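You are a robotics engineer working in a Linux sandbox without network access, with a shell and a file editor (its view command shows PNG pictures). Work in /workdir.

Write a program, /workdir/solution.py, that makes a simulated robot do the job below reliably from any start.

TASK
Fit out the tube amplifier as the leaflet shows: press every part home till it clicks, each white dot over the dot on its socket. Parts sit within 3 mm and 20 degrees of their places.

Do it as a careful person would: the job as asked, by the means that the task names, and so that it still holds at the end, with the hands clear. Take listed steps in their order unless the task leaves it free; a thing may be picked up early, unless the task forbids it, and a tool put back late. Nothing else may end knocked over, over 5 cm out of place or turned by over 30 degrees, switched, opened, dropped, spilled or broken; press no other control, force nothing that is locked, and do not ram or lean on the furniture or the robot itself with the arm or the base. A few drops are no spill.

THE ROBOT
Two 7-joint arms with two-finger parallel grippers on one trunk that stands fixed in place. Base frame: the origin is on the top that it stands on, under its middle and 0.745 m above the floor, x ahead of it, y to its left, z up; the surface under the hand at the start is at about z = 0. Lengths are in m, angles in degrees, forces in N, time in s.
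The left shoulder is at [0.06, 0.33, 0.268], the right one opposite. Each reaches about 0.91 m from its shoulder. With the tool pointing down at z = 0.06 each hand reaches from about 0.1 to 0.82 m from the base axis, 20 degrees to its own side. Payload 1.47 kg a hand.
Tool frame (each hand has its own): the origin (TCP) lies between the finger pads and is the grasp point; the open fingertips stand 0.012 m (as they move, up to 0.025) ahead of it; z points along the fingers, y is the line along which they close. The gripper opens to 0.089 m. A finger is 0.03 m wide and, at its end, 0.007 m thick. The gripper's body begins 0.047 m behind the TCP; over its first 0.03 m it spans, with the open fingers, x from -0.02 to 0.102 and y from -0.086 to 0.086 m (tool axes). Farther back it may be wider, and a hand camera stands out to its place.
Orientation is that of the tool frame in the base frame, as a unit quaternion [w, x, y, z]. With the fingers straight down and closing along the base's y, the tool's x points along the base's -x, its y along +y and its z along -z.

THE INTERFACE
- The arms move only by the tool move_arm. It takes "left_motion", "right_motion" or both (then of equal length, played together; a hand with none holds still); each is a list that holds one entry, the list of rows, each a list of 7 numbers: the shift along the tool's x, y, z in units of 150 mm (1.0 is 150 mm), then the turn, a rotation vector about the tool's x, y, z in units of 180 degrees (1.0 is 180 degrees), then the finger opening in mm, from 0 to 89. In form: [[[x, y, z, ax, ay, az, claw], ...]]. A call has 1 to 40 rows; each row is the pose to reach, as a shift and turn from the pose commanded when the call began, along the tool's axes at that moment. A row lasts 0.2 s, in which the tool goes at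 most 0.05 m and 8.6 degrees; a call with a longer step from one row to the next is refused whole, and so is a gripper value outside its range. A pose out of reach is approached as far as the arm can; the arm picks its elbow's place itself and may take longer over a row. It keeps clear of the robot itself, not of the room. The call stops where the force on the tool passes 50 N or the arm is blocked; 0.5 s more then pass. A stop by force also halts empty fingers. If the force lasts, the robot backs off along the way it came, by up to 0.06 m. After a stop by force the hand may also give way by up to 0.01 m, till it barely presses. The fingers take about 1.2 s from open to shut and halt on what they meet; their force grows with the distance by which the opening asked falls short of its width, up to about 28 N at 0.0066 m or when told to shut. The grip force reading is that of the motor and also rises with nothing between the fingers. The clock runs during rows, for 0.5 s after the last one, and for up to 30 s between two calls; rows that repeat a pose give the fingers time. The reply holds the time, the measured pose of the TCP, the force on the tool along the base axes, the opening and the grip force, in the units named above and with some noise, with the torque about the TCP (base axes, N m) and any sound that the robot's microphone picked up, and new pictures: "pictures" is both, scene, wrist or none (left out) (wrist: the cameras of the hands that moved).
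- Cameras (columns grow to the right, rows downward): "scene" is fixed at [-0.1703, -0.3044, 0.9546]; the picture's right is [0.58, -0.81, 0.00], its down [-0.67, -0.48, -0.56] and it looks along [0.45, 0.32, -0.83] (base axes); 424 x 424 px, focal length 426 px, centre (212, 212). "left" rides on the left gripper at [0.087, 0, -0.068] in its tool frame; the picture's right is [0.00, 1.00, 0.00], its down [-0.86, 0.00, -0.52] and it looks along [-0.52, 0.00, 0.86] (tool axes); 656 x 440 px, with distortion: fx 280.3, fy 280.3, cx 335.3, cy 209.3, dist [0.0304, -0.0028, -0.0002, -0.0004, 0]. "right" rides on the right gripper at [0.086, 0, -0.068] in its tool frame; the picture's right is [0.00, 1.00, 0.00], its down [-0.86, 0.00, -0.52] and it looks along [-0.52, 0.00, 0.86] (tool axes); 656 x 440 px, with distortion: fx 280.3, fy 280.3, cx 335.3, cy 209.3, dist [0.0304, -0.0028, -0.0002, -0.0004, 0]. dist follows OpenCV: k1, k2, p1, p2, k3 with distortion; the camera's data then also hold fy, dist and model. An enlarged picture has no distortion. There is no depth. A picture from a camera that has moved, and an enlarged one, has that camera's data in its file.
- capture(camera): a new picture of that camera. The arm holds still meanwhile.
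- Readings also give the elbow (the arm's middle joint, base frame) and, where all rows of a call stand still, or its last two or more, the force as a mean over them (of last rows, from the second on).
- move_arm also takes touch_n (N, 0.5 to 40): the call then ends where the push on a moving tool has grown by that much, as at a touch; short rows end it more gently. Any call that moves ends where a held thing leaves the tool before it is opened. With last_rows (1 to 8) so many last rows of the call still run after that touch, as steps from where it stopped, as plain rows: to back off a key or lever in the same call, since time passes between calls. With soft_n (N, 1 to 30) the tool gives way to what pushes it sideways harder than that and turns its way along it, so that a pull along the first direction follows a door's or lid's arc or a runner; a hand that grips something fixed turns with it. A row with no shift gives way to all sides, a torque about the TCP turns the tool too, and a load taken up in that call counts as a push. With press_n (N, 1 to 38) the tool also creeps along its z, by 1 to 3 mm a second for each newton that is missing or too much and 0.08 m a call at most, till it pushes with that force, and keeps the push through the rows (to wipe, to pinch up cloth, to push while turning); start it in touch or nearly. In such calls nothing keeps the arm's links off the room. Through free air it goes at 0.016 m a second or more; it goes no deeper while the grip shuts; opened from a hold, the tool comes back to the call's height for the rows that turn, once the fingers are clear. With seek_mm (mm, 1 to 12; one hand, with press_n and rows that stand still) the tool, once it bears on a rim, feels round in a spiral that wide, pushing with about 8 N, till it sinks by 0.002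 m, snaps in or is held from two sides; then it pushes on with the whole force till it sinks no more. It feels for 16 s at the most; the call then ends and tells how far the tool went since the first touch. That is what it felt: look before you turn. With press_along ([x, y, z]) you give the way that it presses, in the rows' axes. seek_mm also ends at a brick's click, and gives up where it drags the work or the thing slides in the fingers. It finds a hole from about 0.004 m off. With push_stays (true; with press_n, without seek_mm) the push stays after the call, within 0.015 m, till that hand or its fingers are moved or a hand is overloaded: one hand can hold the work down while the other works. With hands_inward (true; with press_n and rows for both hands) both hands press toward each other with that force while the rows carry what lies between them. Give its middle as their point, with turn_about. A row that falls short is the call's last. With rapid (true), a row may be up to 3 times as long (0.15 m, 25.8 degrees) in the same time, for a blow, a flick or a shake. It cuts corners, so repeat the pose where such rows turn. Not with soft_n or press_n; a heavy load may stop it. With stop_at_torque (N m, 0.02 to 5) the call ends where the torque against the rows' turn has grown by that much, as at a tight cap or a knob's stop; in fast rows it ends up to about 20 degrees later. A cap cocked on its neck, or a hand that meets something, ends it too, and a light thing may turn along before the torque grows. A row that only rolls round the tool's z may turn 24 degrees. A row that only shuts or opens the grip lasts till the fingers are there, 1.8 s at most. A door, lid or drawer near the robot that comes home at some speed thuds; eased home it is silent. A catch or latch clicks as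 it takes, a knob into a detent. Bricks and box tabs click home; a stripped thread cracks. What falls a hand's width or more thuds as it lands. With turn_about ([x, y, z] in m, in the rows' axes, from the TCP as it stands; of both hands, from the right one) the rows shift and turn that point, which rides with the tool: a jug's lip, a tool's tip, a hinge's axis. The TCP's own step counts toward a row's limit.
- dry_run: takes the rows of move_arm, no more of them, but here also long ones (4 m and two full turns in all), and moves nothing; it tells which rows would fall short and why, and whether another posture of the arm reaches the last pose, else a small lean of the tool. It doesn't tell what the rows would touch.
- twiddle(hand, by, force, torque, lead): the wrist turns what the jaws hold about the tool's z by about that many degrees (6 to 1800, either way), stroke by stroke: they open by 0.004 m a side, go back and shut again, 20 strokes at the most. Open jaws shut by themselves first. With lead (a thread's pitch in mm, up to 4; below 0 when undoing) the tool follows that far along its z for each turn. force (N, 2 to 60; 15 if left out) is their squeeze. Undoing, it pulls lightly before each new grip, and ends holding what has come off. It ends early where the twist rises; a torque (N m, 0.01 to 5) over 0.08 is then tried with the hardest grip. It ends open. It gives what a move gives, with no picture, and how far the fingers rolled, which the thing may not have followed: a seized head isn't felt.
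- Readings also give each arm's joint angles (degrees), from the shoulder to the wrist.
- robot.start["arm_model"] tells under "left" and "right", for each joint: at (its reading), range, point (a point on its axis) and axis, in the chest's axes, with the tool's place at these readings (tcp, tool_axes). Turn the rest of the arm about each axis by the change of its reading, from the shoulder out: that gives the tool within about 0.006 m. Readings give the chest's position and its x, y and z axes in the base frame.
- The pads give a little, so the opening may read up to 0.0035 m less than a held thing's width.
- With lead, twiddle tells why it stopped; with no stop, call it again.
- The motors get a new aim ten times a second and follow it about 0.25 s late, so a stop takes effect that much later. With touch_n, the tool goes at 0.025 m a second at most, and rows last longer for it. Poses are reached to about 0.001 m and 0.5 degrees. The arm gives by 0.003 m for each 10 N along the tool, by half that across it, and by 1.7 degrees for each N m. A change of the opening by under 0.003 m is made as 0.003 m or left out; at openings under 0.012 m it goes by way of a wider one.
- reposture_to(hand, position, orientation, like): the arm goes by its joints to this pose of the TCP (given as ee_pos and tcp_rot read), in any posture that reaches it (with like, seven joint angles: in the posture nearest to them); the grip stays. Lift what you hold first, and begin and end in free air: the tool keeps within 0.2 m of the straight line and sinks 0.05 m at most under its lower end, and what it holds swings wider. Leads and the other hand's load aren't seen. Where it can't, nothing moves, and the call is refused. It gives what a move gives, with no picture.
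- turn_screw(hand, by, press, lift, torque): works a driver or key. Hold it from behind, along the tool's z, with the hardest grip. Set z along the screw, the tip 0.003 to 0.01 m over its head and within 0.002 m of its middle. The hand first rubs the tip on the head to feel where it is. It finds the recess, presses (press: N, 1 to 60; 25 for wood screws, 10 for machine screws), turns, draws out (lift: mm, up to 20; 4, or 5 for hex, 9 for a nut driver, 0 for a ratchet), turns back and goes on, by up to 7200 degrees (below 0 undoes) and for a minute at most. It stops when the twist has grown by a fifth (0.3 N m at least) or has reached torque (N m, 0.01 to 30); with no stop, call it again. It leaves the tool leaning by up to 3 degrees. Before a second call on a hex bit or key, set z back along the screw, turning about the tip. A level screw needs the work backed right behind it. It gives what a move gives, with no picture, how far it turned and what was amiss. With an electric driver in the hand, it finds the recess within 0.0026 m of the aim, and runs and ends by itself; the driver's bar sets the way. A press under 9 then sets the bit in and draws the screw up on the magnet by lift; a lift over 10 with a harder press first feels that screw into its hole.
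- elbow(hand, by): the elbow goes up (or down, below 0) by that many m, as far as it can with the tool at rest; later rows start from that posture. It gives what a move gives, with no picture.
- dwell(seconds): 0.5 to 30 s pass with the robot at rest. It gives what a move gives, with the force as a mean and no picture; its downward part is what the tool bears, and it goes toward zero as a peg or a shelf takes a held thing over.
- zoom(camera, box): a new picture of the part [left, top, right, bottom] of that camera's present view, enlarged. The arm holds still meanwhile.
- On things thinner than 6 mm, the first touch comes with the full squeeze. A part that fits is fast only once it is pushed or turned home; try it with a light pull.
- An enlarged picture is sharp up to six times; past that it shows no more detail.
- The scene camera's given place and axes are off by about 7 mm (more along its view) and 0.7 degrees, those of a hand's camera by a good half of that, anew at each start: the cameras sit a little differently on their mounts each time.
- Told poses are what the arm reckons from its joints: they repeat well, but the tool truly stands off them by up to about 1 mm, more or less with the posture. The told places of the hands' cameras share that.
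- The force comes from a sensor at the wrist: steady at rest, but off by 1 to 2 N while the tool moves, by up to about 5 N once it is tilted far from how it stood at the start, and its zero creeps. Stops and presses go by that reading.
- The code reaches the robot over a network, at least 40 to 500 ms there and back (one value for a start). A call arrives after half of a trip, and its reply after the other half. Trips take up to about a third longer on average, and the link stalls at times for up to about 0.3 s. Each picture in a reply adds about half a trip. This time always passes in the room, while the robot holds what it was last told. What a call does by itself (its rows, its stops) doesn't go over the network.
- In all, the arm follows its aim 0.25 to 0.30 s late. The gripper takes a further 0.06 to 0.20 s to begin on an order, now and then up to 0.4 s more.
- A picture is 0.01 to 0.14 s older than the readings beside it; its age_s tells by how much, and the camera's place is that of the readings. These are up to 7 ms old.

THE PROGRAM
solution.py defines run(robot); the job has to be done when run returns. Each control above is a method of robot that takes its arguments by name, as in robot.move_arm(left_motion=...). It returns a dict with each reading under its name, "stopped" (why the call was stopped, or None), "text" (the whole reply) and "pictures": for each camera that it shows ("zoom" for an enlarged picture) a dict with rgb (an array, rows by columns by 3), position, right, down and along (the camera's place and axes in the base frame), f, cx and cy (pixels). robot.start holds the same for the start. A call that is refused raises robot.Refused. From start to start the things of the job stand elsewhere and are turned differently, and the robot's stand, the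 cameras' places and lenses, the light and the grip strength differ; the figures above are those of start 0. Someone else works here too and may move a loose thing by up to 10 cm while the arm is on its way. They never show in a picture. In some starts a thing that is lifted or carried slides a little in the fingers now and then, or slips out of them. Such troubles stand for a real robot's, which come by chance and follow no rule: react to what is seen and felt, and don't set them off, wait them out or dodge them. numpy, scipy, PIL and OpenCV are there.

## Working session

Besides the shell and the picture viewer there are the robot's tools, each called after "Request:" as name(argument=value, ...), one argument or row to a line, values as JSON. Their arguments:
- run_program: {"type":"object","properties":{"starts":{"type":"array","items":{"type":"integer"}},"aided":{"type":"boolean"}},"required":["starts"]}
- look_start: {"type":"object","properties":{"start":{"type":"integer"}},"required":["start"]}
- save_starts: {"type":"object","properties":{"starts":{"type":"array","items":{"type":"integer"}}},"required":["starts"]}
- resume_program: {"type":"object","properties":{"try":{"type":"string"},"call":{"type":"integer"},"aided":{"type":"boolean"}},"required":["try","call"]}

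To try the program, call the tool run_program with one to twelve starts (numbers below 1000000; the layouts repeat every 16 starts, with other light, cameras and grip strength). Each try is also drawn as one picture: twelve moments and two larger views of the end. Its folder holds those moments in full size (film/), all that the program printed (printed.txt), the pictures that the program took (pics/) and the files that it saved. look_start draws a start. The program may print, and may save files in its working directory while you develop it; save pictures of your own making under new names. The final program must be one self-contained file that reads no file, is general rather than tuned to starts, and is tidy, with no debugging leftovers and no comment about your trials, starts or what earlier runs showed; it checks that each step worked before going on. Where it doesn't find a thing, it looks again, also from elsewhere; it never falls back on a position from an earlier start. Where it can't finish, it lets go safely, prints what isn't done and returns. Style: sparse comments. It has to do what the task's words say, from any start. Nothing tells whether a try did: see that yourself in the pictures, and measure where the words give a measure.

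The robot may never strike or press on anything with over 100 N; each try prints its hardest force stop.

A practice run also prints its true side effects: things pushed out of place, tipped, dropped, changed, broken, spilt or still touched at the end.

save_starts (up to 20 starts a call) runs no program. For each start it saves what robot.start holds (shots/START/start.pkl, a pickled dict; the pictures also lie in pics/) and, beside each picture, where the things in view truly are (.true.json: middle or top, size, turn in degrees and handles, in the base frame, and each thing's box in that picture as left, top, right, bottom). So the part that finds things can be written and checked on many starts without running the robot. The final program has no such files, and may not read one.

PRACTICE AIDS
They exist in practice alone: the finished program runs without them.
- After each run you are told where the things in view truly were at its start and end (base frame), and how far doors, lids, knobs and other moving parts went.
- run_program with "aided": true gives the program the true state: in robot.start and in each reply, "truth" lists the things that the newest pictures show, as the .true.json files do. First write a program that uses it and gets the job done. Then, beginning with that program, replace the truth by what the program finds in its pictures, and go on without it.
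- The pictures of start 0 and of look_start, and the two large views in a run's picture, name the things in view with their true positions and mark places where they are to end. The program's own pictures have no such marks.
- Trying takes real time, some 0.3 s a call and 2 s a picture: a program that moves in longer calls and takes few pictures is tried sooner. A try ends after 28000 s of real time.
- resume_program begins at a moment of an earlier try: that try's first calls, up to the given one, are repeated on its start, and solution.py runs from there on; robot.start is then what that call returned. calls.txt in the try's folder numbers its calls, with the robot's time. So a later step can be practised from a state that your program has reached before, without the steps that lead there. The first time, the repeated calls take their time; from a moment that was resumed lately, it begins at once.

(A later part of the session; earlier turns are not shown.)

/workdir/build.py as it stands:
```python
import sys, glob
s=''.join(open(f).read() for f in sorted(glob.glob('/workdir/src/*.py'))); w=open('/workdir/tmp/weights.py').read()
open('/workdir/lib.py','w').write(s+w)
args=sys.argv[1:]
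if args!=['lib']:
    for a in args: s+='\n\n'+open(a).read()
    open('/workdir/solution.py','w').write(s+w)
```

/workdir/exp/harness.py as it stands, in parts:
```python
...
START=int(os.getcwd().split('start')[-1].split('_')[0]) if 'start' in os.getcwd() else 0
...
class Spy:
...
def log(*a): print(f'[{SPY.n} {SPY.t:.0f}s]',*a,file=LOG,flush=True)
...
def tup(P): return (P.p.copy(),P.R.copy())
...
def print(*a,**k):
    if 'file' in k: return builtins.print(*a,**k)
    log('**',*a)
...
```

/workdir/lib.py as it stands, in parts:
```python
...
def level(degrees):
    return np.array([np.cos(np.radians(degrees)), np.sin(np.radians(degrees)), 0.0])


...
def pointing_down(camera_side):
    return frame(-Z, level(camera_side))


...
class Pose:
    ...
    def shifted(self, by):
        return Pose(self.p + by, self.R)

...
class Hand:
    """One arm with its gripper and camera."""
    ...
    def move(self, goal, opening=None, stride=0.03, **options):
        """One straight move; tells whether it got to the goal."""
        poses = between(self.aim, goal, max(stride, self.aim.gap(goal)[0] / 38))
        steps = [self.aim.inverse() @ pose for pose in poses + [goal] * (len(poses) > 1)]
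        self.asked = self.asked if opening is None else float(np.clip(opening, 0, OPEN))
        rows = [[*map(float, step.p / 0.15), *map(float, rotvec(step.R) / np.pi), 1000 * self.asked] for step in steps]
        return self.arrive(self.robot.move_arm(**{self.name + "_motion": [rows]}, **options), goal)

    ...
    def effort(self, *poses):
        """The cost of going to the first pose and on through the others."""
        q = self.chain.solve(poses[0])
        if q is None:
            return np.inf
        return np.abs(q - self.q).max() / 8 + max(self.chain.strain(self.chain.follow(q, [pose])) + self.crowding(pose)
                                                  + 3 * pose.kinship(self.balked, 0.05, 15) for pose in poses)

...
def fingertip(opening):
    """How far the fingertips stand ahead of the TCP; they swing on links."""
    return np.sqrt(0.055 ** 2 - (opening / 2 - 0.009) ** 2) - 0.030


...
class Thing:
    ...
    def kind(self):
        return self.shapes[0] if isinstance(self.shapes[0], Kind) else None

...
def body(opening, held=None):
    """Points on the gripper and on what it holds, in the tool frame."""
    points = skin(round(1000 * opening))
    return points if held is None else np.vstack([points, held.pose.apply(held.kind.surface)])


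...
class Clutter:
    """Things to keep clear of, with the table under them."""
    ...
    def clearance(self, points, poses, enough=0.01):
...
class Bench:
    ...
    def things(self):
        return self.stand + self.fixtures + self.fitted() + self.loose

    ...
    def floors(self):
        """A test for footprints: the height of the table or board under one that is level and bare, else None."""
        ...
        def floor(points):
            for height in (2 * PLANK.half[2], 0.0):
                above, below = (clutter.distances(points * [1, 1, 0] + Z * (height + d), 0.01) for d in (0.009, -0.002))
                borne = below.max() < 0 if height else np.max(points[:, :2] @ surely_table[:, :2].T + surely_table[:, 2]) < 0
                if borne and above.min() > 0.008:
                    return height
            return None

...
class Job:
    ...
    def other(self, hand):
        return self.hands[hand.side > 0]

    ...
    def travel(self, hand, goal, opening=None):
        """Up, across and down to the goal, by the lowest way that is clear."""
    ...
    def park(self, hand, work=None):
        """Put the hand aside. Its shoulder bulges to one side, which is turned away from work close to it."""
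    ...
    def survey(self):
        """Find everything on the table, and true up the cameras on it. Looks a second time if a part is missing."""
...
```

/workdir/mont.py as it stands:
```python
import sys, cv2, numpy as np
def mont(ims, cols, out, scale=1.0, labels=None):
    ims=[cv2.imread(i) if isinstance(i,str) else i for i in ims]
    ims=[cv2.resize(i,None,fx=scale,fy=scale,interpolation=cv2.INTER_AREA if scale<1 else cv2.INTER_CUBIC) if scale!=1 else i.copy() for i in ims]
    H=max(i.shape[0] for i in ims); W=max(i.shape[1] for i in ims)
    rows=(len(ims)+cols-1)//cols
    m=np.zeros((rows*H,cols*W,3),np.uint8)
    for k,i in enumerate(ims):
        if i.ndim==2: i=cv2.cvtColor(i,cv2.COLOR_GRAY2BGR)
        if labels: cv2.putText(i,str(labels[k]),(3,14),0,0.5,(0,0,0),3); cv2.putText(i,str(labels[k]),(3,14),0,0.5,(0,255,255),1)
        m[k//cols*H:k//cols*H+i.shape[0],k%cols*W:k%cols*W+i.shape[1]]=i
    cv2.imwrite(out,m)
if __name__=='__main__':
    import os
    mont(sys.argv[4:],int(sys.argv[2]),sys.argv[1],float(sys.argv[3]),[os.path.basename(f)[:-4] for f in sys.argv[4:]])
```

```bash
cd /workdir
cp -r src tmp/src_ctx9; cat mkds.py inhand.py rv.py raster.py; ls ds | tr '\n' ' '; du -sh ds; ls runs | tail -15 | tr '\n' ' '
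```

```text
"""python3 mkds.py runs/020_start48 ... : label the views of aided runs -> ds/bNAME.pkl (jpg + png)"""
from raster import *
import vw, sys, collections
NAMES=['rectifier','power','capacitor','radio','shield','knob','jewel']
class Fixed(Thing):
    def freedom(self): return Thing.freedom(self)*.02
def kind_of(t): return next((KINDS[i] for i,n in enumerate(NAMES) if n in t['name']),None)
def mid(k,P): return P.apply(Z*k.length/2)
def why(r): return next(f for f in r['stack'] if f not in('view','travel','g','follow','capture'))
def mk(r):
    v=View.__new__(View); v.rgb=vw.rgb(r); v.f,v.centre,v.size,v.hand=r['f'],r['centre'],r['size'],r['hand']; v.told=Pose(*r['told']); v.pose=Pose(*r['pose']); v.tool=Pose(*r['tool']); v.r=r
    return study(v)
BALL=np.array([np.sqrt(1-z*z)*level(137.5*i)+z*Z for i,z in enumerate(np.linspace(-1,1,30))])
def scene(r,labs,C,present):
    T=[(kind_of(t),np.array(t['centre']),t['tilt']) for t in r['truth'] if kind_of(t)]; used=set(); parts=[]; balls=[]; held=[]
    def match(k,P,d,dt):
        c=[(np.linalg.norm(c-mid(k,P)),i) for i,(kk,c,t) in enumerate(T) if kk is k and i not in used and abs(t-angle(P.axis,Z))<dt]
        if c and min(c)[0]<d: used.add(min(c)[1]); return T[min(c)[1]]
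    for tool,w,h in r['hands']:
        if h:
            k=KINDS[h[0]-8]; P=Pose(*tool)@Pose(*h[1]); t=match(k,P,.012,3.5)
            if t: P=P.shifted(.8*(t[1]-mid(k,P)))
            if t or (len(r['truth'])>=16 and not any(kk is k and np.linalg.norm(c-mid(k,P))<.03 for kk,c,_ in T)): held.append(len(parts)); parts.append((k,P))
            else: balls.append((mid(k,P),k.length*.65))
    loose=[(KINDS[l-8],Pose(*P)) for l,P in r['loose']]
    for i,(k,P) in enumerate(labs):
        near=[j for j,(kk,Q) in enumerate(loose) if kk is k and np.linalg.norm(mid(k,Q)-mid(k,P))<.012]
        if match(k,P,.0025,7): present[i]=True
        elif r['fixtures'] and not near: present[i]=False
        elif any(kk is k and np.linalg.norm(c-mid(k,P))<.02 for kk,c,_ in T): present[i]=False
        if present[i]: parts.append((k,P))
        if near: loose.pop(near[0])
    B=Bench([]); B.fixtures=[Thing(CHASSIS,C)]
    for s,done in zip(B.seats,r['done']):
        P=B.home(s); P.p[2]={SMALL:.0485,SHIELD:.0455,KNOB:.0485,JEWEL:.049}.get(s.kind,.046)
        if match(s.kind,P,.002,2.5): parts.append((s.kind,P))
        elif done and not(s.kind is SMALL and r['done'][B.seats.index(s)+3]): balls.append((mid(s.kind,P),s.kind.length*.6+.006))
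    for i,(k,c,t) in enumerate(T):
        if i in used: continue
        q=[Q for kk,Q in loose if kk is k and np.linalg.norm(mid(k,Q)-c)<.003 and abs(angle(Q.axis,Z)-t)<5]
        if t<=2: parts.append((k,Pose(c-Z*k.length/2)))
        elif q and k.waists: parts.append((k,q[0]))
        else: balls.append((c,np.hypot(k.length/2,k.radius)+.004))
    return parts,balls,held
def build(d,show):
    n=int(d.split('start')[-1]); fx,labs=layout(n%16); C=loadc(RUNS[n%16])['C']; R=vw.views(d); seen=collections.Counter(); V=[]
    for r in R:
        key=(why(r),r['hand'],sum(r['done']),*np.round(r['tool'][0]/.08).astype(int),bool(r['hands'][0][2] or r['hands'][1][2])); seen[key]+=1
        if seen[key]<=(12 if key[0]=='inspect' else 3): V.append(mk(r))
    S=[v for v in V if why(v.r)=='survey'][:18]
    trim={v.hand:v.told.inverse()@v.pose for v in V[::-1] if why(v.r)!='survey' and v.r['fixtures']}
    trim={h:Pose() for h in trim}
    for v in S: v.pose=v.told
    ch=Thing(CHASSIS,C); things=[ch]+[Fixed(s,P) for s,P in fx]+[Fixed([k],P) for k,P in labs]
    trim=fit(things,S,(16,10,6,4,3),slack=(.006,.012)); print(d,len(R),len(V),'chassis moved',ch.pose.gap(C),{h:(t.p*1000).round(1) for h,t in trim.items()},[round(t.support,2) for t in things[:4]],flush=True)
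    C=ch.pose; fx=fx+[(CHASSIS,C)]; present=[True]*len(labs); meta=[]; ims=[]
    for v in V:
        r=v.r; v.pose=v.told@trim[v.hand]; mount=v.pose.inverse()@v.tool; parts,balls,held=scene(r,labs,C,present)
        t=[t for t in r['truth'] if t['name'].endswith('chassis')]
        if t and np.linalg.norm(t[0]['centre'][:2]-C.p[:2])>.003: print('chassis moved'); break
        if not held or why(r) not in('inspect','pass_over'):
            before=v.pose; fit([Fixed(s,P) for s,P in fx]+[Fixed([k],P) for i,(k,P) in enumerate(parts) if i not in held],[v],(4,3),slack=(.0005,.001))
            for i in held: parts[i]=(parts[i][0],v.pose@before.inverse()@parts[i][1])
        hands=[(v.pose@mount,w,True) if h==v.hand else (Pose(*tool),w,False) for h,(tool,w,_) in zip(('left','right'),r['hands'])]
        ids,ends=raster(v,fx,parts,hands); lab=ids[...,0].copy()
        for c,rad in balls:
            pts=c+BALL*rad*1.1
            if v.pose.local(pts)[:,2].min()>.005: cv2.fillConvexPoly(lab,cv2.convexHull(np.clip(v.project(pts),-3000,3000).astype(np.int32)),255)
        p=cv2.resize(v.odds[...,8:15].sum(-1).astype(np.float32)/255,tuple(v.size.tolist()))
        extra=cv2.morphologyEx(np.uint8((p>.8)&(lab<16)&(lab!=FINGER)&(lab!=SHEET)),cv2.MORPH_OPEN,np.ones((9,9),np.uint8))
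        if why(r)=='survey' and len(meta)>20: lab[cv2.dilate(extra,np.ones((13,13),np.uint8))>0]=255
        for i in range(len(parts)):
            m=lab==16+i
            if i not in held and m.sum()>60 and p[m].mean()<.15 and why(r) in('survey','look','take'): lab[cv2.dilate(np.uint8(m),np.ones((9,9),np.uint8))>0]=255
        ids[...,0]=lab; focus=np.array([8. if i in held else 3. if P.p[2]>.04 and abs(P.axis[2])>.99 else 1 for i,(k,P) in enumerate(parts)])
        meta.append(dict(jpg=r['jpg'],png=cv2.imencode('.png',np.hstack([lab,ids[...,1]]))[1],shape=v.rgb.shape,ends=ends,vis=np.bincount(lab.ravel(),minlength=256)[16:16+len(ends)],focus=focus,
                    scale=(v.pose.p[2]-.03)/v.f*1000,sock=np.argwhere(lab==SOCKET)[::40,::-1].astype(np.int16),why=why(r),n=r['n'])); v.rgb=v.odds=None
    pickle.dump(meta,open(f'/workdir/ds/b{os.path.basename(d)}.pkl','wb'))
def painted(m):
    a=cv2.imdecode(m['jpg'],1); b=cv2.imdecode(m['png'],0); return paint(a,b[:,:a.shape[1]].copy(),m['ends'])
if __name__=='__main__':
    for d in sys.argv[1:]: build(d,False)
"""true in-hand poses from the truth of aided runs"""
from rv import *
from scipy.optimize import least_squares
def sequences(R):
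    """groups of consecutive records with the same hold: (why, holder, kind, nominal pose in tool, [records])"""
    out=[]
    for r in R:
        h=heldof(r); w=why(r)
        if not h or w not in('inspect','pass_over'): continue
        if out and out[-1][0]==w and out[-1][1]==h[0] and r['n']-out[-1][4][-1]['n']<=(2 if w=='inspect' else 1): out[-1][4].append(r)
        else: out.append((w,h[0],h[2].kind,h[2].pose,[r]))
    return out
def true_pose(seq):
    w,name,kind,P,rs=seq; tools=[heldof(r)[1] for r in rs]; T=[truth(r,kind,(t@P).apply(Z*kind.length/2)) for r,t in zip(rs,tools)]
    ok=[(t,k) for t,k in zip(tools,T) if k and np.linalg.norm(t.local(k['centre'])-P.apply(Z*kind.length/2))<.05]
    if len(ok)<(3 if w=='inspect' else 1): return None
    e1=unit(cross(P.axis,Y)); ax=lambda x:rodrigues(e1*x[0]+Y*x[1])@P.axis
    f=lambda x:np.r_[[angle(t.R@ax(x),Z)-k['tilt'] for t,k in ok],np.degrees(x[0])*(.02 if w=='inspect' else .5),np.degrees(x[1])*.02]
    s=least_squares(f,[1e-3,1e-3]); a=ax(s.x); C=np.array([t.local(k['centre']) for t,k in ok])
    if np.abs(s.fun[:len(ok)]).max()>1.2: return None
    if w=='inspect' and len(ok)>2:   # split the arm's own error (fixed in the room) from the offset in the hand
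        A=np.vstack([np.c_[np.eye(3),t.R.T] for t,_ in ok]+[np.c_[np.zeros((3,3)),np.eye(3)*.3]]); x=np.linalg.lstsq(A,np.r_[C.ravel(),0,0,0],rcond=None)[0]; c,err=x[:3],x[3:]
    else: c,err=C.mean(0),np.zeros(3)
    return along(c-a*kind.length/2,a),err
if __name__=='__main__':
    import collections; S=collections.defaultdict(list)
    for run in sys.argv[1:]:
        for seq in sequences(recs(run)):
            w,name,kind,P,rs=seq; t=true_pose(seq)
            if not t or not kind.waists: continue
            T=t[0]; V=[mk(r).within(heldof(r)[1]) for r in rs]; e=refind(Thing([kind],P),V); end=0 if w=='inspect' else 1
            d=lambda Q:np.r_[(Q.apply(Z*kind.length*end)-T.apply(Z*kind.length*end))*1000,angle(Q.axis,T.axis)]
            S[w,kind.name].append(np.r_[d(P),d(e.pose)])
            if len(sys.argv)<4: print(run[-7:],rs[0]['n'],w[:4],kind.name[:5],'nominal',d(P),'est',d(e.pose),round(e.support,2),e.matched)
    for k,v in sorted(S.items()): print(k,len(v),'rms nominal',np.sqrt(np.mean(np.square(v),0))[:4],'est',np.sqrt(np.mean(np.square(v),0))[4:],'max',np.abs(v).max(0)[4:])
"""offline helpers for views.pkl of harness runs"""
from lib import *
import lib, vw, pickle, sys
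from mont import mont
np.set_printoptions(precision=1,suppress=True,linewidth=170)
NAMES=['rectifier','power','capacitor','radio','shield','knob','jewel']
FIX=[CHASSIS,TUBE_BOARD,SMALL_BOARD,LEAFLET]
def why(r): return next(f for f in r['stack'] if f not in('view','travel','g','follow','capture','<listcomp>','_stands'))
def mk(r,net=True):
    v=View.__new__(View); v.rgb=vw.rgb(r); v.f,v.centre,v.size,v.hand=r['f'],r['centre'],r['size'],r['hand']; v.told=Pose(*r['told']); v.pose=Pose(*r['pose']); v.tool=Pose(*r['tool']); v.r=r
    return study(v) if net else v
def recs(run): return vw.views('/workdir/runs/'+run)
PAL=np.array([[0,0,0],[90,140,200],[40,80,140],[110,110,110],[60,60,60],[230,230,230],[0,160,0],[200,0,200],[0,100,255],[0,0,255],[255,100,0],[255,255,0],[150,255,150],[0,255,255],[255,150,255]],np.uint8)
def labs(v): return cv2.resize(PAL[v.odds[...,:-1].argmax(-1)],tuple(v.size.tolist()),interpolation=cv2.INTER_NEAREST)
def draw(v,things,label=False,col=(0,255,0)):
    im=labs(v) if label else np.ascontiguousarray(v.rgb[...,::-1])
    for t in things:
        for s in t.shapes:
            if s.label==ROOM or v.pose.local(t.pose.apply(s.corners))[:,2].min()<.02: continue
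            try: pts=outline(s.meshes,t.pose,v,2)[0]
            except Exception: continue
            for u in v.project(t.pose.apply(pts)): im[int(round(u[1])),int(round(u[0]))]=col
    return im
def crop(im,u,w,h):
    x,y=int(np.clip(u[0]-w/2,0,im.shape[1]-w)),int(np.clip(u[1]-h/2,0,im.shape[0]-h)); return im[y:y+h,x:x+w]
def grid(ims,cols,out,scale=1):
    h,w=ims[0].shape[:2]; ims=ims+[np.zeros_like(ims[0])]*(-len(ims)%cols)
    g=np.vstack([np.hstack(ims[i:i+cols]) for i in range(0,len(ims),cols)]); cv2.imwrite(out,cv2.resize(g,None,fx=scale,fy=scale,interpolation=cv2.INTER_CUBIC))
def heldof(r):
    for name,(tool,w,h) in zip(('left','right'),r['hands']):
        if h: return name,Pose(*tool),Thing([KINDS[h[0]-8]],Pose(*h[1]))
def fixtures(r): return [Thing(FIX[k],Pose(*P)) for k,P in r['fixtures']]
def loose(r): return [Thing([KINDS[l-8]],Pose(*P)) for l,P in r['loose']]
def truth(r,kind,point):
    c=[t for t in r['truth'] if NAMES[kind.label-8] in t['name']]
    return min(c,key=lambda t:np.linalg.norm(point-t['centre'])) if c else None
def jobof(r,start=0):
    class Rb: Refused=KeyboardInterrupt
    rb=Rb(); rb.start=pickle.load(open(f'/workdir/shots/{start%16}/start.pkl','rb')); J=Job(rb); B=J.bench; B.fixtures=fixtures(r); B.loose=loose(r)
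    for s,d in zip(B.seats,r['done']): s.filled=d
    for h,(tool,w,held) in zip(J.hands,r['hands']):
        h.tool=h.aim=Pose(*tool); h.width=w; q=h.chain.solve(h.tool); h.q=h.q if q is None else q
        if held: h.held=Thing([KINDS[held[0]-8]],Pose(*held[1]))
    return J
"""ids: 0..7 classes, 16+i part instance i, 255 ignore"""
from dev import *
from scipy.spatial import ConvexHull
_EQ={}
def planes(m):
    k=m.tobytes()
    if k not in _EQ:
        if len(_EQ)>3000: _EQ.clear()
        e=ConvexHull(m).equations; _EQ[k]=e[np.unique(np.round(e,5),axis=0,return_index=True)[1]].astype(np.float32)
    return _EQ[k]
def cast(v,pose,m,D):
    W,H=v.size; c=v.pose.local(pose.apply(m))
    if c[:,2].max()<.01: return None
    if c[:,2].min()>.01:
        u=v.centre+v.f*c[:,:2]/c[:,2:]; x0,y0=np.clip(np.floor(u.min(0)),0,v.size).astype(int); x1,y1=np.clip(np.ceil(u.max(0))+1,0,v.size).astype(int)
        if x1<=x0 or y1<=y0: return None
    else: x0,y0,x1,y1=0,0,W,H
    e=planes(m); rel=pose.inverse()@v.pose; n=(e[:,:3]@rel.R).astype(np.float32); off=(e[:,:3]@rel.p+e[:,3]).astype(np.float32)
    d=D[y0:y1,x0:x1]; lo=np.full(d.shape[:2],.005,np.float32); hi=np.full(d.shape[:2],9,np.float32)
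    with np.errstate(all='ignore'):
        for a,b in zip(n,off):
            den=d[...,0]*a[0]+d[...,1]*a[1]+a[2]; t=-b/den
            lo=np.where(den<0,np.maximum(lo,t),lo); hi=np.where(den>0,np.minimum(hi,t),hi)
    return (slice(y0,y1),slice(x0,x1)),np.where(lo<hi,lo,np.inf)
WEDGE=np.vstack([LEAFLET[0].meshes[0]+[0,.003,0],[[x,.1,0] for x in(-.21,.21)]])
ARM=lathe([(-.26,.06),(-.36,.07)],12)
def raster(v,fixtures,parts,hands):
    """fixtures [(shapes,pose)], parts [(kind,pose)], hands [(tool,opening,own)]"""
    W,H=v.size; D=((np.stack(np.meshgrid(np.arange(W),np.arange(H)),-1)-v.centre)/v.f).astype(np.float32)
    z=np.full((H,W),np.inf,np.float32); ids=np.zeros((H,W),np.uint8); rough=np.zeros((H,W),np.uint8)
    def draw(pose,m,i,r=0):
        h=cast(v,pose,m,D)
        if h is None: return
        s,t=h; k=t<z[s]; z[s][k]=t[k]; ids[s][k]=i; rough[s][k]=r
    for shapes,P in fixtures:
        for s in shapes:
            if s.label==ROOM: continue
            for m in s.meshes: draw(P,m,s.label,1 if s.label==COIL else 0)
        if shapes is LEAFLET: draw(P,WEDGE,255)
    for i,(kind,P) in enumerate(parts):
        for m in kind.meshes: draw(P,m,16+i)
    for tool,w,own in hands:
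        for j,m in enumerate(gripper(w)):
            if own and j>6: break
            draw(tool,m,FINGER if j<6 else 255,4 if j in(0,3) else 2 if own else 3)
        if not own: draw(tool,ARM,255,3)
    hs=np.zeros((H,W),np.uint8)
    for i,(kind,P) in enumerate(parts):
        m=ids==16+i
        if m.any(): hs[m]=np.clip(P.local(v.pose.apply(np.c_[D[m],np.ones(m.sum())]*z[m][:,None]))[:,2]/kind.length*255,0,255)
    k=v.f/280
    for r,n in((1,1.6*k),(2,11*k),(3,7*k),(4,2.5*k)):
        m=(rough==r).astype(np.uint8); ker=cv2.getStructuringElement(cv2.MORPH_ELLIPSE,(2*int(n)+1,)*2)
        band=cv2.dilate(m,ker)>cv2.erode(m,ker)
        ids[band&~((rough==4)&(r!=4))&~((r in(1,3))&(ids>=16)&(ids<255))]=255
    ends=np.array([np.r_[kind.label,v.project(P.p),v.project(P.apply([0,0,kind.length])),v.pose.local(P.apply([0,0,kind.length/2]))[2]/v.f*1000] for kind,P in parts]).reshape(-1,6)
    return np.dstack([ids,hs]),ends
PAL=np.array([[0,0,0],[0,120,120],[0,200,255],[0,160,0],[120,0,120],[200,200,200],[255,255,0],[255,120,0],[0,0,200],[255,0,255],[255,0,0],[0,255,0],[0,255,255],[128,128,255],[0,0,255],[60,60,60]],np.uint8)
def paint(rgb,ids,ends):
    if ids.ndim==3: ids=ids[...,0].copy()
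    lut=np.full(256,15); lut[:8]=range(8); lut[16:16+len(ends)]=ends[:,0]; c=lut[ids]
    e=(cv2.morphologyEx(ids,cv2.MORPH_GRADIENT,np.ones((2,2)))>0)
    im=(bgr(rgb)*.75+PAL[c]*.25).astype(np.uint8); im[c==15]=im[c==15]//2+60; return im
def layout(k):
    S=pickle.load(open(f'/workdir/tmp/stat{k}.pkl','rb')); parts=[]
    for l in pickle.load(open(f'/workdir/tmp/lab{k}.pkl','rb')):
        kind=KINDS[l['kind']]; ax=np.sin(np.radians(l['tilt']))*level(l['az'])+np.cos(np.radians(l['tilt']))*Z
        parts.append((kind,along(l['c']-ax*kind.length/2,ax)))
    return [(TUBE_BOARD,PP(S[1])),(SMALL_BOARD,PP(S[-1])),(LEAFLET,PP(S['leaf']))],parts
def shrink(v,k):
    w,h=(v.size*k).astype(int); v.rgb=cv2.resize(v.rgb[:int(h/k),:int(w/k)],(w,h),interpolation=cv2.INTER_AREA); v.centre=(v.centre+.5)*k-.5; v.f*=k; v.size=np.array([w,h])
def item(rgb,ids,ends,scale,why='survey',**more):
    lab=ids[...,0]
    return dict(jpg=cv2.imencode('.jpg',rgb,[1,96,cv2.IMWRITE_JPEG_SAMPLING_FACTOR,cv2.IMWRITE_JPEG_SAMPLING_FACTOR_444])[1],png=cv2.imencode('.png',np.hstack([lab,ids[...,1]]))[1],shape=rgb.shape,ends=ends,
                vis=np.bincount(lab.ravel(),minlength=256)[16:16+len(ends)],scale=scale,sock=np.argwhere(lab==SOCKET)[::40,::-1].astype(np.int16),why=why,**more)
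def store(name,items): pickle.dump([item(*i) for i in items],open(f'/workdir/ds/{name}.pkl','wb'))
import os
if __name__=='__main__':
    import sys
    for n in map(int,sys.argv[1:]):
        d=loadc(RUNS[n]); fx,parts=layout(n%16); items=[]; V=d['survey']+d['chassis']+d['close']
        for v,c in zip(V,pickle.load(open(RUNS[n]+'/cams.pkl','rb'))):
            own=Pose(*c)@v.pose.inverse()@v.tool; v.pose=Pose(*c)
            if v.f>700: shrink(v,.5)
            ids,ends=raster(v,fx+[(CHASSIS,d['C'])],parts,[(own,v.opening,True)])
            items.append((v.rgb,ids,ends,(v.pose.p[2]-.03)/v.f*1000))
        store(f'a{n}',items)
        if n==16: mont([paint(*items[i][:3]) for i in (0,1,2,8,10,12,16,17,30)],3,'tmp/m.png',.8)
a0.bin a0.pkl a1.bin a1.pkl a10.bin a10.pkl a11.bin a11.pkl a12.bin a12.pkl a13.bin a13.pkl a14.bin a14.pkl a15.bin a15.pkl a16.pkl a17.pkl a18.pkl a19.pkl a2.bin a2.pkl a20.pkl a21.pkl a22.pkl a23.pkl a24.pkl a25.pkl a26.pkl a27.pkl a28.pkl a29.pkl a3.bin a3.pkl a30.pkl a31.pkl a4.bin a4.pkl a5.bin a5.pkl a6.bin a6.pkl a7.bin a7.pkl a8.bin a8.pkl a9.bin a9.pkl b018_start0.pkl b018_start1.pkl b020_start48.pkl b020_start51.pkl b020_start54.pkl spr0.npy spr0_ends.npy spr1.npy spr1_ends.npy 982M	ds
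029_start69 029_start70 029_start71 030_start80 030_start81 030_start82 030_start83 030_start84 030_start85 030_start87 030_start88 030_start89 030_start90 030_start93 030_start94 
```

```bash
cd /workdir && cat train.py | sed -n 1,200p; cat sprites.py
```

```text
import os; os.environ['OMP_NUM_THREADS']=os.environ['OPENBLAS_NUM_THREADS']='1'
import numpy as np, cv2, pickle, glob, sys, time, multiprocessing as mp
from scipy.linalg.blas import sgemm
cv2.setNumThreads(0); F=np.float32
NC=15; WID=[24,32,32,32,32]; ENC=[1,1,2,1,1]; UNIT=16.
def shapes():
    S=[(9,12,WID[0])]
    for i,w in enumerate(WID):
        if i: S.append((1,4*WID[i-1],w))
        S+=[(9,w,w)]*ENC[i]
    for i in (3,2,1,0): S+=[(1,WID[i+1],WID[i]),(9,WID[i],WID[i])]
    return S+[(1,WID[0],NC+3)]
SH=shapes(); SIZES=[t*a*b+b for t,a,b in SH]; OFF=np.r_[0,np.cumsum(SIZES)]
def split(v): return [(v[o:o+t*a*b].reshape(t,a,b),v[o+t*a*b:o+t*a*b+b]) for o,(t,a,b) in zip(OFF,SH)]
def padded(x):
    H,W,C=x.shape; p=np.zeros((H+3,W+2,C),F); p[1:H+1,1:W+1]=x; return p.reshape(-1,C)
def c3(p,w,H,W):
    n=H*(W+2); y=np.empty((n,w.shape[2]),F)
    for a in range(0,n,1024):
        b=min(n,a+1024); yt=y[a:b].T
        for t in range(9):
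            o=t//3*(W+2)+t%3; sgemm(1.,w[t].T,p[a+o:b+o].T,1. if t else 0.,yt,overwrite_c=1)
    return y.reshape(H,W+2,-1)[:,:W]
def fold(x): H,W,C=x.shape; return x.reshape(H//2,2,W//2,2,C).transpose(0,2,1,3,4).reshape(H//2,W//2,4*C)
def unfold(x): H,W,C=x.shape; return x.reshape(H,W,2,2,C//4).transpose(0,2,1,3,4).reshape(2*H,2*W,C//4)
def forward(P,img):
    tape=[]; it=iter(range(len(P)))
    def conv(x):
        i=next(it); w,b=P[i]; H,W,C=x.shape
        if len(w)==9: p=padded(x); y=c3(p,w[:],H,W)+b
        else: p=x.reshape(-1,C); y=(p@w[0]+b).reshape(H,W,-1)
        tape.append(p); return y
    acts=[]
    def relu(x): np.maximum(x,0,out=x); acts.append(x); return x
    x=relu(conv(fold(img))); skips=[]
    for i in range(5):
        if i: x=relu(conv(fold(x)))
        for _ in range(ENC[i]): y=conv(x); y+=x; x=relu(y)
        skips.append(x)
    for i in (3,2,1,0):
        x=relu(skips[i]+conv(x).repeat(2,0).repeat(2,1)); y=conv(x); y+=x; x=relu(y)
    return conv(x),tape,acts
def backward(P,PT,G,d,tape,acts):
    idx=[len(P)]
    def conv(d,need=True):
        idx[0]-=1; i=idx[0]; w,_=P[i]; gw,gb=G[i]; p=tape[i]; H,W,C=d.shape
        if len(w)==1:
            d2=d.reshape(-1,C); gw[0]+=p.T@d2; gb+=np.ones(len(d2),F)@d2; return (d2@w[0].T).reshape(H,W,-1)
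        q=padded(d); n=H*(W+2); gb+=np.ones(len(q),F)@q
        for a in range(0,n,1024):
            b=min(n,a+1024); qt=q[W+3+a:W+3+b].T
            for t in range(9):
                o=t//3*(W+2)+t%3; sgemm(1.,qt,p[a+o:b+o].T,1.,gw[t].T,trans_b=1,overwrite_c=1)
        return c3(q,PT[i],H,W) if need else None
    def relu(d): return d*(acts.pop()>0)
    d=conv(d); ds=[]
    for i in range(4):
        d=relu(d); d=relu(d+conv(d)); ds.append(d)
        d=conv(d[::2,::2]+d[1::2,::2]+d[::2,1::2]+d[1::2,1::2])
    for i in (4,3,2,1,0):
        if i<4: d=d+ds[i]
        for _ in range(ENC[i]): d=relu(d); d=d+conv(d)
        if i: d=unfold(conv(relu(d)))
    conv(relu(d),False)
def prep(rgb): return (np.sqrt(rgb.astype(F))*F(.25)-F(2.6))
class Data:
    def __init__(s,pats):
        s.groups=[]
        for pat,w in pats:
            items=[]
            for f in sorted(glob.glob(f'/workdir/ds/{pat}.pkl')):
                ms=pickle.load(open(f,'rb'))
                if 'jpg' in ms[0]: items+=[m for m in ms for _ in range({'inspect':1,'hover_check':2,'pass_over':2}.get(m['why'],1))]; continue
                mm=np.memmap(f[:-3]+'bin',np.uint8,'r')
                for m in ms: H,W,_=m['shape']; o=m['at']; m['a']=np.asarray(mm[o:o+H*W*3]).reshape(H,W,3); m['b']=np.asarray(mm[o+H*W*3:o+H*W*5]).reshape(H,W,2); items.append(m)
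            if items: s.groups.append((items,w))
        s.spr=[(np.load(f[:-9]+'.npy',mmap_mode='r'),np.load(f)) for f in glob.glob('/workdir/ds/spr*_ends.npy')]
        s.p=np.array([w for _,w in s.groups]); s.p=s.p/s.p.sum()
    def pick(s,r):
        g=s.groups[r.choice(len(s.groups),p=s.p)][0]; m=g[r.integers(len(g))]
        if 'jpg' not in m: return m
        a=cv2.imdecode(m['jpg'],1); b=cv2.imdecode(m['png'],0); W=a.shape[1]; return dict(m,a=a,b=np.dstack([b[:,:W],b[:,W:]]))
    def crop(s,r,m,c,mmpx,S,target=None,jit=.3):
        target=target or np.exp(r.uniform(np.log(.5),np.log(1.6))); k=np.clip(mmpx/target,.55,1.35); a=r.uniform(0,7)
        A=k*np.array([[np.cos(a),-np.sin(a)],[np.sin(a),np.cos(a)]])*(1+r.normal(0,.03,2))*[r.choice([-1,1]),1]
        M=np.c_[A,S/2+r.uniform(-jit,jit,2)*S-A@c]
        rgb=cv2.warpAffine(m['a'],M,(S,S),flags=cv2.INTER_CUBIC if r.random()<.6 else cv2.INTER_LINEAR,borderMode=cv2.BORDER_REFLECT).astype(F)
        ids,hs=cv2.split(cv2.warpAffine(m['b'],M,(S,S),flags=cv2.INTER_NEAREST,borderValue=(255,0)))
        e=m['ends'].copy(); e[:,1:3]=e[:,1:3]@A.T+M[:,2]; e[:,3:5]=e[:,3:5]@A.T+M[:,2]
        return rgb,ids,hs,e,mmpx/k
    def part(s,r,m):
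        w=(m['vis']*m['ends'][:,5]**2>120)*(m['ends'][:,5]<2.1)*m.get('focus',1)
        if w.sum()==0: return None
        w=w*np.array([2,1,1.3,1.3,1.5,1.3,2.5])[m['ends'][:,0].astype(int)-8]
        i=r.choice(len(w),p=w/w.sum()); e=m['ends'][i]; return i,(e[1:3]+e[3:5])/2,e[5]
    def sprite(s,r,rgb,ids,hs,ends,mm):
        A,E=s.spr[r.integers(len(s.spr))]; i=r.integers(len(E)); e=E[i]; S=len(ids); mm=np.clip(mm*np.exp(r.normal(0,.15)),.42,1.7); a=r.uniform(0,7); k=.45/mm
        fing=np.argwhere(ids[20:-20,20:-20]==7); c=fing[r.integers(len(fing)),::-1]+20+r.normal(0,12/mm,2) if len(fing)>50 and e[5] else r.uniform(10,S-10,2)
        M=k*np.array([[np.cos(a),-np.sin(a)],[np.sin(a),np.cos(a)]]); M=np.c_[M,c-M@[43.5,43.5]]; im=np.asarray(A[i]).astype(F)/255
        warp=lambda x,sg:cv2.warpAffine(cv2.GaussianBlur(x,(0,0),sg),M,(S,S))
        soft=warp(im[...,:4],r.uniform(.42,1.)/k); al,h,gr,sh=cv2.split(warp(im[...,3:],.25/k)); body=al>.5
        front=((ids==7)|(ids==255))&(r.random()<.75 or not e[5])
        if ((ids==255)&body).sum()>.1*body.sum() and not e[5] or (front&body).sum()>.6*body.sum() or body.sum()<20: return ends
        if not e[5] and ((ids>=16)&(ids<255)&body).sum()>.05*body.sum(): return ends
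        keep=1-cv2.GaussianBlur(front.astype(F),(0,0),.7); rgb*=(1-sh*keep)[...,None]**F(.6)
        bg=cv2.blur(rgb,(int(14/mm)|1,)*2)/255; sa=soft[...,3:]
        col=(np.maximum(soft[...,:3]*F(1.11)/np.maximum(sa,.02),0)**F(2.2)+(gr/np.maximum(al,.3))[...,None]*np.maximum(bg,0)**F(2.2))**F(1/2.2)*255
        if r.random()<.5: col+=F(r.uniform(0,1))*(col*sa+rgb*(1-sa)-cv2.GaussianBlur(col*sa+rgb*(1-sa),(0,0),1.2))
        col=np.clip(col+r.standard_normal((S,S,1),F)*F(r.uniform(0,3)),0,255); sa=sa*keep[...,None]; rgb+=(col-rgb)*sa
        body&=~front; ids[body]=16+len(ends); hs[body]=np.clip(h[body]/al[body]*255,0,255)
        return np.vstack([ends,np.r_[e[0],(e[1:5].reshape(2,2)@M[:,:2].T+M[:,2]).ravel(),mm]])
    def sample(s,r,S=160):
        m=s.pick(r); u=r.random(); p=s.part(r,m) if u<.62 else None; H,W,_=m['shape']
        if p: c,mm=np.clip(p[1],30,[W-30,H-30]),p[2]
        elif u<.76 and len(m['sock']): c,mm=m['sock'][r.integers(len(m['sock']))].astype(float),m['scale']
        else: c,mm=r.uniform(50,[W-50,H-50]),m['scale']
        rgb,ids,hs,ends,mm=s.crop(r,m,c,mm,S)
        if r.random()<.15:
            k=cv2.GaussianBlur((ids==0).astype(F),(0,0),1.)[...,None]
            rgb=rgb*(1-k)+k*(rgb[...,r.permutation(3)]*r.uniform(.4,1.5,3).astype(F)+F(r.uniform(0,40)))
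        if r.random()<.35:
            for _ in range(r.integers(1,4)):
                n=s.pick(r); p=s.part(r,n)
                if not p or p[2]/mm>1.35 or p[2]/mm<.5: continue
                a,b,h,e,_=s.crop(r,n,p[1],p[2],S,mm,.4); k=(b==16+p[0])
                if (cv2.dilate(k.astype(np.uint8),np.ones((5,5),np.uint8))&((b==255)|(b==7))).sum()>8: continue
                sh=cv2.blur(k.astype(F),(9,9)); rgb*=(1-F(r.uniform(0,.6))*np.roll(sh,r.integers(-3,4,2),(0,1)))[...,None]
                al=cv2.GaussianBlur(k.astype(F),(3,3),.6)[...,None]; rgb=rgb*(1-al)+a*al
                ids[k]=16+len(ends); hs[k]=h[k]; ends=np.vstack([ends,e[p[0]]])
        if s.spr and r.random()<.4:
            for _ in range(r.integers(1,4)): ends=s.sprite(r,rgb,ids,hs,ends,mm)
        g=np.exp(r.normal(0,.16)+r.normal(0,.05,3)).astype(F); gam=F(np.exp(r.normal(0,.12)))
        rgb=255*(np.maximum(rgb,0)/255*g)**gam
        grey=rgb@np.full((3,1),1/3,F); rgb=grey+(rgb-grey)*F(np.exp(r.normal(0,.13)))
        if r.random()<.3: rgb=cv2.GaussianBlur(rgb,(0,0),r.uniform(.4,1.))
        if r.random()<.6: rgb+=r.standard_normal(rgb.shape,F)*F(r.uniform(0,5))
        return np.clip(rgb,0,255),ids,hs,ends
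CW=np.array([1,1,1.3,1,1,1,4,.7,3,3,3,4,3,5,6],F); EYE=np.eye(NC+1,dtype=F)[:,:NC]
def loss(out,ids,hs,ends):
    lut=np.full(256,NC); lut[:8]=range(8); lut[16:16+len(ends)]=ends[:,0]; c=lut[ids]
    T=(EYE[c[::2,::2]]+EYE[c[1::2,::2]]+EYE[c[::2,1::2]]+EYE[c[1::2,1::2]])*F(.25); mass=T@np.ones(NC,F)
    w=cv2.dilate(T@CW,np.ones((5,5),np.uint8))*(mass>.9)
    z=out[...,:NC]; e=np.exp(np.clip(z-z.max(-1,keepdims=True),-40,0)); p=e/(e@np.ones(NC,F))[...,None]; n=F(w.size)
    d=np.zeros_like(out); d[...,:NC]=(p-T)*(w/n)[...,None]; l1=-(w*((T*np.log(p+1e-7))@np.ones(NC,F))).sum()/n
    i=ids[::2,::2]; k=(i==ids[1::2,1::2])&(i>=16)&(i<255); l2=np.zeros(3)
    if k.any():
        j=i[k]-16; yy,xx=np.nonzero(k); u=np.stack([xx,yy],1)*2+.5; mid=(ends[:,1:3]+ends[:,3:5])/2; n=np.hypot(*(ends[:,3:5]-ends[:,1:3]).T)
        t=np.c_[(mid[j]-u)/UNIT,(hs[::2,::2][k]/255+hs[1::2,1::2][k]/255)-1]
        area=np.bincount(j)[j]; size=n[j]+20/ends[j,5].clip(.6,1.3)
        ww=(.15*np.minimum(area,60)/60/area)[:,None]*np.c_[(60/size)[:,None]*[.7,.7],np.where(ends[j,0]==12,6.,np.where(ends[j,0]>12,4.,2.5))]
        er=out[k][:,NC:]-t; eps=np.array([.15,.15,.5]); rt=np.sqrt(er**2+eps**2)
        e=ww*(rt-eps); l2=np.array([e[:,:2].sum(),e[ends[j,0]!=12,2].sum(),e[ends[j,0]==12,2].sum()]); dd=d[k]; dd[:,NC:]=ww*er/rt; d[k]=dd
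    return d,l1,l2
def newton(G):
    X=G/(np.linalg.norm(G)+1e-9); tr=X.shape[0]>X.shape[1]; X=X.T if tr else X
    for _ in range(5): A=X@X.T; X=3.4445*X+(-4.775*A+2.0315*A@A)@X
    return X.T if tr else X
def quant(v,step=.22):
    q=v.copy(); ints=[]; sc=[]
    for i,(w,b) in enumerate(split(q)):
        s=np.float16(np.maximum(w.std()*(step if 0<i<len(SH)-1 else .04),np.abs(w).max()/127)).astype(F); n=np.round(w/s); w[:]=n*s; ints.append(n.astype(np.int8)); sc.append(s)
    return q,ints,sc
def work(W,Gs,seed,pats,B,conn):
    r=np.random.default_rng(seed); D=Data(pats); P=split(W); G=split(Gs)
    def step():
        Gs[:]=0; PT=[np.ascontiguousarray(w[::-1].transpose(0,2,1)) for w,_ in P]; L=np.zeros(4)
        for _ in range(B):
            rgb,ids,hs,ends=D.sample(r); out,tape,acts=forward(P,prep(rgb)); d,a,b=loss(out,ids,hs,ends); backward(P,PT,G,d,tape,acts); L+=np.r_[a,b]
        return L/B
    if conn is None: return step
    while conn.recv(): conn.send(step())
if __name__=='__main__':
    name,init,steps,lr,pats=sys.argv[1],sys.argv[2],int(sys.argv[3]),float(sys.argv[4]),eval(sys.argv[5]); B=4
    N=OFF[-1]; W,G0,G1=[np.frombuffer(mp.RawArray('f',int(N)),F) for _ in range(3)]; r=np.random.default_rng(); V=np.zeros(N,F)
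    if init=='-':
        for i,(w,b) in enumerate(split(V)):
            t,a,c=w.shape; w[:]=r.normal(0,np.sqrt(2/(t*a))*(.3 if t==9 and i else .1 if i==len(SH)-1 else .7),w.shape)
    else: V[:]=np.load(init)
    a,b=mp.Pipe(); pr=mp.Process(target=work,args=(W,G1,r.integers(1<<30),pats,B,b),daemon=True); pr.start(); step=work(W,G0,r.integers(1<<30),pats,B,None)
    M=np.zeros(N,F); M2=np.zeros(N,F); t0=time.time(); acc=[]; gn=None
    for it in range(1,steps+1):
        f=it/steps; W[:]=quant(V)[0] if f>.93 else V
        a.send(1); L=(step()+a.recv())/2; g=(G0+G1)/(2*B); acc.append(L)
        n=np.linalg.norm(g); gn=n if gn is None else .98*gn+.02*min(n,2*gn); g*=min(1,2*gn/n)
        l=lr*min(1,it/100)*min(1,(1-f)/.6+.01); M=.95*M+.05*g; M2=.995*M2+.005*g*g; U=.95*M+.05*g
        A=(U/(1-.95**it)/(np.sqrt(M2/(1-.995**it))+1e-9)).astype(F)
        for i,((w,bb),(u,_),(aw,ab)) in enumerate(zip(split(V),split(U),split(A))):
            t,ci,co=w.shape; bb-=l*.5*ab
            if i==len(SH)-1: w-=l*.5*aw
            else: w*=1-l*.015; w-=l*newton(u.reshape(-1,co)).reshape(w.shape)
        if it%500==0 or it==50:
            print(it,np.mean(acc,0).round(4),round(time.time()-t0),flush=True); acc=[]; np.save(f'/workdir/tmp/{name}.npy',V)
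    a.send(0); np.save(f'/workdir/tmp/{name}.npy',V)
"""python3 sprites.py N OUT: knob / jewel sprites, 88x88 at .45 mm/px; channels r g b alpha height ground shadow"""
import numpy as np, cv2, sys, pickle
F=np.float32; S=88; RES=.45
def unit(v): return v/np.maximum(np.linalg.norm(v,axis=-1,keepdims=True),1e-9)
def one(r,jewel):
    L=18. if jewel else 17.; u=r.random()
    tilt=0 if u<.17 else r.normal(88,2) if u<.57 else r.uniform(20,45) if u<.67 else 180 if u<.75 and not jewel else np.degrees(np.arccos(r.uniform(-1,1)))
    free=u>=.75 or r.random()<.08
    t,az=np.radians(tilt),r.uniform(0,7); ax=np.array([np.sin(t)*np.cos(az),np.sin(t)*np.sin(az),np.cos(t)])
    e1=unit(np.cross(ax,r.normal(size=3))); R=np.c_[e1,np.cross(ax,e1),ax].astype(F)
    el=np.arcsin(r.uniform(.1 if free else .55,1)); eye=np.array([np.cos(el),0,np.sin(el)]); C=np.c_[[0,1,0],np.cross(-eye,[0,1,0]),-eye].astype(F); D=r.uniform(110,300)
    if jewel:
        rd=r.uniform(7.8,8.8); zb=r.uniform(9,10.5); zz=np.linspace(0,1,5); hole=r.uniform(4.3,6); deep=r.uniform(5,8); amp=0
        prof=np.array([(0,9.5),(zb-.8,9.5),(zb,9.1)]+[(zb+.05+(L-zb-.05)*np.sin(a*1.35)/np.sin(1.35),rd*np.cos(a*1.35)+1.2*a) for a in zz])
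    else:
        rb=r.uniform(11.4,12.); zg=r.uniform(10.8,12.6); hole=r.uniform(2.8,3.3); deep=10; amp=r.uniform(.25,.7); g=r.uniform(.1,.7); disc=r.uniform(7.6,8.6)
        prof=np.array([(0,rb),(zg-.7,rb+.1),(zg-.2,rb-g),(zg+.4,12.4),(r.uniform(14.2,15.4),12.4),(L,r.uniform(10.3,11.2))])
    def f(p):
        z=p[...,2]+L/2; rr=np.hypot(p[...,0],p[...,1]); rad=np.interp(z,*prof.T)
        if amp: rad=rad-amp*np.abs(np.sin(6*np.arctan2(p[...,1],p[...,0])))
        return np.maximum(np.maximum(rr-rad,np.abs(z-L/2)-L/2),np.minimum(hole-rr,deep-z))
    N=S*2; g=(np.stack(np.meshgrid(np.arange(N),np.arange(N)),-1)-(N-1)/2)*RES/2
    d=unit(np.concatenate([g/D,np.ones((N,N,1))],-1)@C.T).astype(F); o=(eye*D).astype(F)
    m=np.hypot(g[...,0],g[...,1])<15.5; dl=d[m]@R; ol=o@R; tt=np.full(len(dl),D-16,F); live=np.arange(len(dl)); hit=np.zeros(len(dl),bool)
    for _ in range(60):
        v=f(ol+dl[live]*tt[live,None]); tt[live]+=np.maximum(v*.65,0); hit[live[v<.03]]=True; live=live[(v>=.03)&(tt[live]<D+16)]
    p=(ol+dl*tt[:,None])[hit]; n=unit(np.stack([f(p+e*.08)-f(p-e*.08) for e in np.eye(3)],-1)); z=p[:,2]+L/2; rr=np.hypot(p[:,0],p[:,1])
    dome=(z>zb+.1) if jewel else None
    if jewel and r.random()<.8:
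        k=r.choice([8,10,12]); a=np.round(np.arctan2(n[:,1],n[:,0])*k/6.283)*6.283/k; h=np.hypot(n[:,0],n[:,1]); n[dome]=np.c_[h*np.cos(a),h*np.sin(a),n[:,2]][dome]
    n=n@R.T; V=-d[m][hit]; P=p@R.T; low=P[:,2].min() if tilt<1 else -(abs(ax[2])*L/2+np.sin(t)*prof[:,1].max()*.95); up=P[:,2]-low
    refl=2*np.sum(n*V,1,keepdims=True)*n-V; nl=r.integers(2,5); Ls=unit(r.normal(size=(nl,3))*[.8,.8,.3]+[0,0,1]); w=r.dirichlet(np.ones(nl))
    amb=r.uniform(.2,.6); ao=1 if free else np.clip(.55+up/r.uniform(8,25),0,1)
    diff=((1-amb)*np.clip(n@Ls.T,0,1)@w*1.25+amb*(.62+.38*n[:,2])+r.uniform(0,.3)*np.clip(np.sum(n*V,1),0,1))*ao
    def spec(k): return np.clip(refl@Ls.T,0,1)**k@w
    blobs=unit(r.normal(size=(7,3))); env=r.uniform(.08,.5)+np.clip(refl@blobs.T,0,1)**r.uniform(3,25)@r.uniform(0,.9,7)+r.uniform(1,5)*spec(r.uniform(6,30))
    below=np.clip(.5-refl[:,2]*3,0,1)*(.5 if free else 1); tint=np.exp(r.normal(.02,.08)*np.array([1,0,-1])+r.normal(0,.03,3))
    if jewel:
        col=(env*(1-below))[:,None]*[.85,.85,.88]; gr=below*r.uniform(.45,.95)*ao
        red=np.array([r.uniform(.55,1.),r.uniform(.005,.03),r.uniform(.005,.025)])
        col[dome]=((diff+r.uniform(0,.25))[:,None]*red+(r.uniform(.2,2.5)*spec(r.uniform(15,90))+.02*env)[:,None])[dome]; gr[dome]=.02
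    else:
        cream=np.array([1,.86,.55])**r.uniform(.7,1.7)*r.uniform(.65,.9)
        col=diff[:,None]*cream+r.uniform(0,.3)*spec(r.uniform(5,25))[:,None]; gr=(.5-.5*n[:,2])*r.uniform(.15,.6)
        b=(z>L-.3)&(rr<disc); col[b]=((env*(1-below)+.1*below)[:,None]*np.array([1,.47,.06])**r.uniform(.75,1.5)*r.uniform(.3,1.1))[b]; gr[b]=0
    inside=(rr<hole+.15)&(z>.15)&(z<deep+.5); dark=(np.exp(-z/r.uniform(.7,3.5))*.6+r.uniform(.005,.25 if jewel else .04)); col[inside]*=dark[inside,None]; gr[inside]*=dark[inside]
    col=col*tint*np.exp(r.normal(-.05,.38)); im=np.zeros((N,N,7),F); idx=np.nonzero(m); idx=tuple(i[hit] for i in idx)
    im[idx]=np.c_[np.clip(col,0,1.25)**(1/2.2)/1.11,np.ones(len(z)),np.clip(z/L,0,1),np.clip(gr,0,1),np.zeros(len(z))]
    if not free:
        G=o+d*((low-o[2])/d[...,2])[...,None]; dist=np.maximum(f(G@R),0); sh=r.uniform(.25,.75)*np.exp(-(dist/r.uniform(2.5,7))**1.5)
        if r.random()<.6:
            hard=np.min([f((G[::2,::2]+Ls[0]*s)@R) for s in range(1,30,3)],0)<0
            sh=np.maximum(sh,cv2.GaussianBlur(cv2.resize(hard.astype(F),(N,N)),(0,0),r.uniform(3,12))*r.uniform(.1,.45))
        im[...,6]=sh*np.clip((N*RES/4-np.hypot(g[...,0],g[...,1]))/5,0,1)
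    c=(np.outer([-L/2,L/2],ax)-o)@C; ends=c[:,:2]/c[:,2:]*D/RES+(S-1)/2
    return np.uint8(cv2.resize(im,(S,S),interpolation=cv2.INTER_AREA).clip(0,1)*255+.5),np.r_[14 if jewel else 13,ends.ravel(),free]
if __name__=='__main__':
    r=np.random.default_rng(); out=[one(r,i%5<2) for i in range(int(sys.argv[1]))]
    np.save(sys.argv[2]+'.npy',np.array([a for a,_ in out])); np.save(sys.argv[2]+'_ends.npy',np.array([b for _,b in out]))
```

```bash
cd /workdir && cat >> exp/harness.py <<'E'
RECS=open('moves.pkl','wb'); _arrive=Hand.arrive
def arrive(self,reply,goal):
    pickle.dump(dict(n=SPY.n,t=SPY.t,hand=self.name,goal=tup(goal),p=reply[self.name+'_ee_pos'],rot=reply[self.name+'_tcp_rot'],q=reply[self.name+'_joint angles'],F=reply[self.name+'_contact_force'],M=reply[self.name+'_moment'],w=reply[self.name+'_grip_width'],stopped=reply['stopped'],
        held=self.held and (self.held.kind.label,tup(self.held.pose)),heard=re.findall('heard:.*',reply['text']),tag=getattr(SPY,'tag',None) if 'tag' in SPY.__dict__ else None),RECS); RECS.flush()
    return _arrive(self,reply,goal)
Hand.arrive=arrive
E
cat > exp/k1.py <<'E'
def run(robot):
    global SPY
    SPY=Spy(robot); J=SPY.job=Job(SPY); rng=np.random.default_rng(START)
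    J.survey(); floor=J.bench.floors(); clutter=Clutter(J.bench.things())
    sq=np.array(list(itertools.product(np.linspace(-.02,.02,5),np.linspace(-.02,.02,5),[0])))
    for hand in J.hands:
        J.park(J.other(hand)); done=0
        for _ in range(400):
            if done>=6 or SPY.t>520: break
            spot=hand.base+rng.uniform(.24,.5)*level(rng.uniform(-85,10)*hand.side); h=floor(spot+sq)
            if h is None: continue
            goal=Pose(spot+Z*(h+fingertip(0)),pointing_down(rng.uniform(0,360)))
            if hand.effort(goal,goal.shifted(Z*.2))>2.5 or clutter.clearance(body(0.02),[goal.shifted(Z*.012)],.02)<.01: continue
            try: J.travel(hand,goal.shifted(Z*.01),0)
            except Setback: continue
            done+=1; SPY.tag=(hand.name,done); hand.move(hand.aim); 
            for d in [(0,0,-10),(0,0,-13),(0,0,-16),(0,0,-19),(0,0,-22),(2,0,-22),(4,0,-22),(0,0,-22),(-3,0,-22),(0,3,-22),(0,-3,-22),(0,0,-22),(0,0,-15),(0,0,0)]:
                hand.move(goal.shifted(np.array(d)/1000+Z*.01))
                if done==1 and d[2]==-16: log(SPY.last)
            SPY.tag=None
    builtins.print('t',SPY.t)
E
python3 build.py exp/harness.py exp/k1.py
```

```text
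(no output)
```

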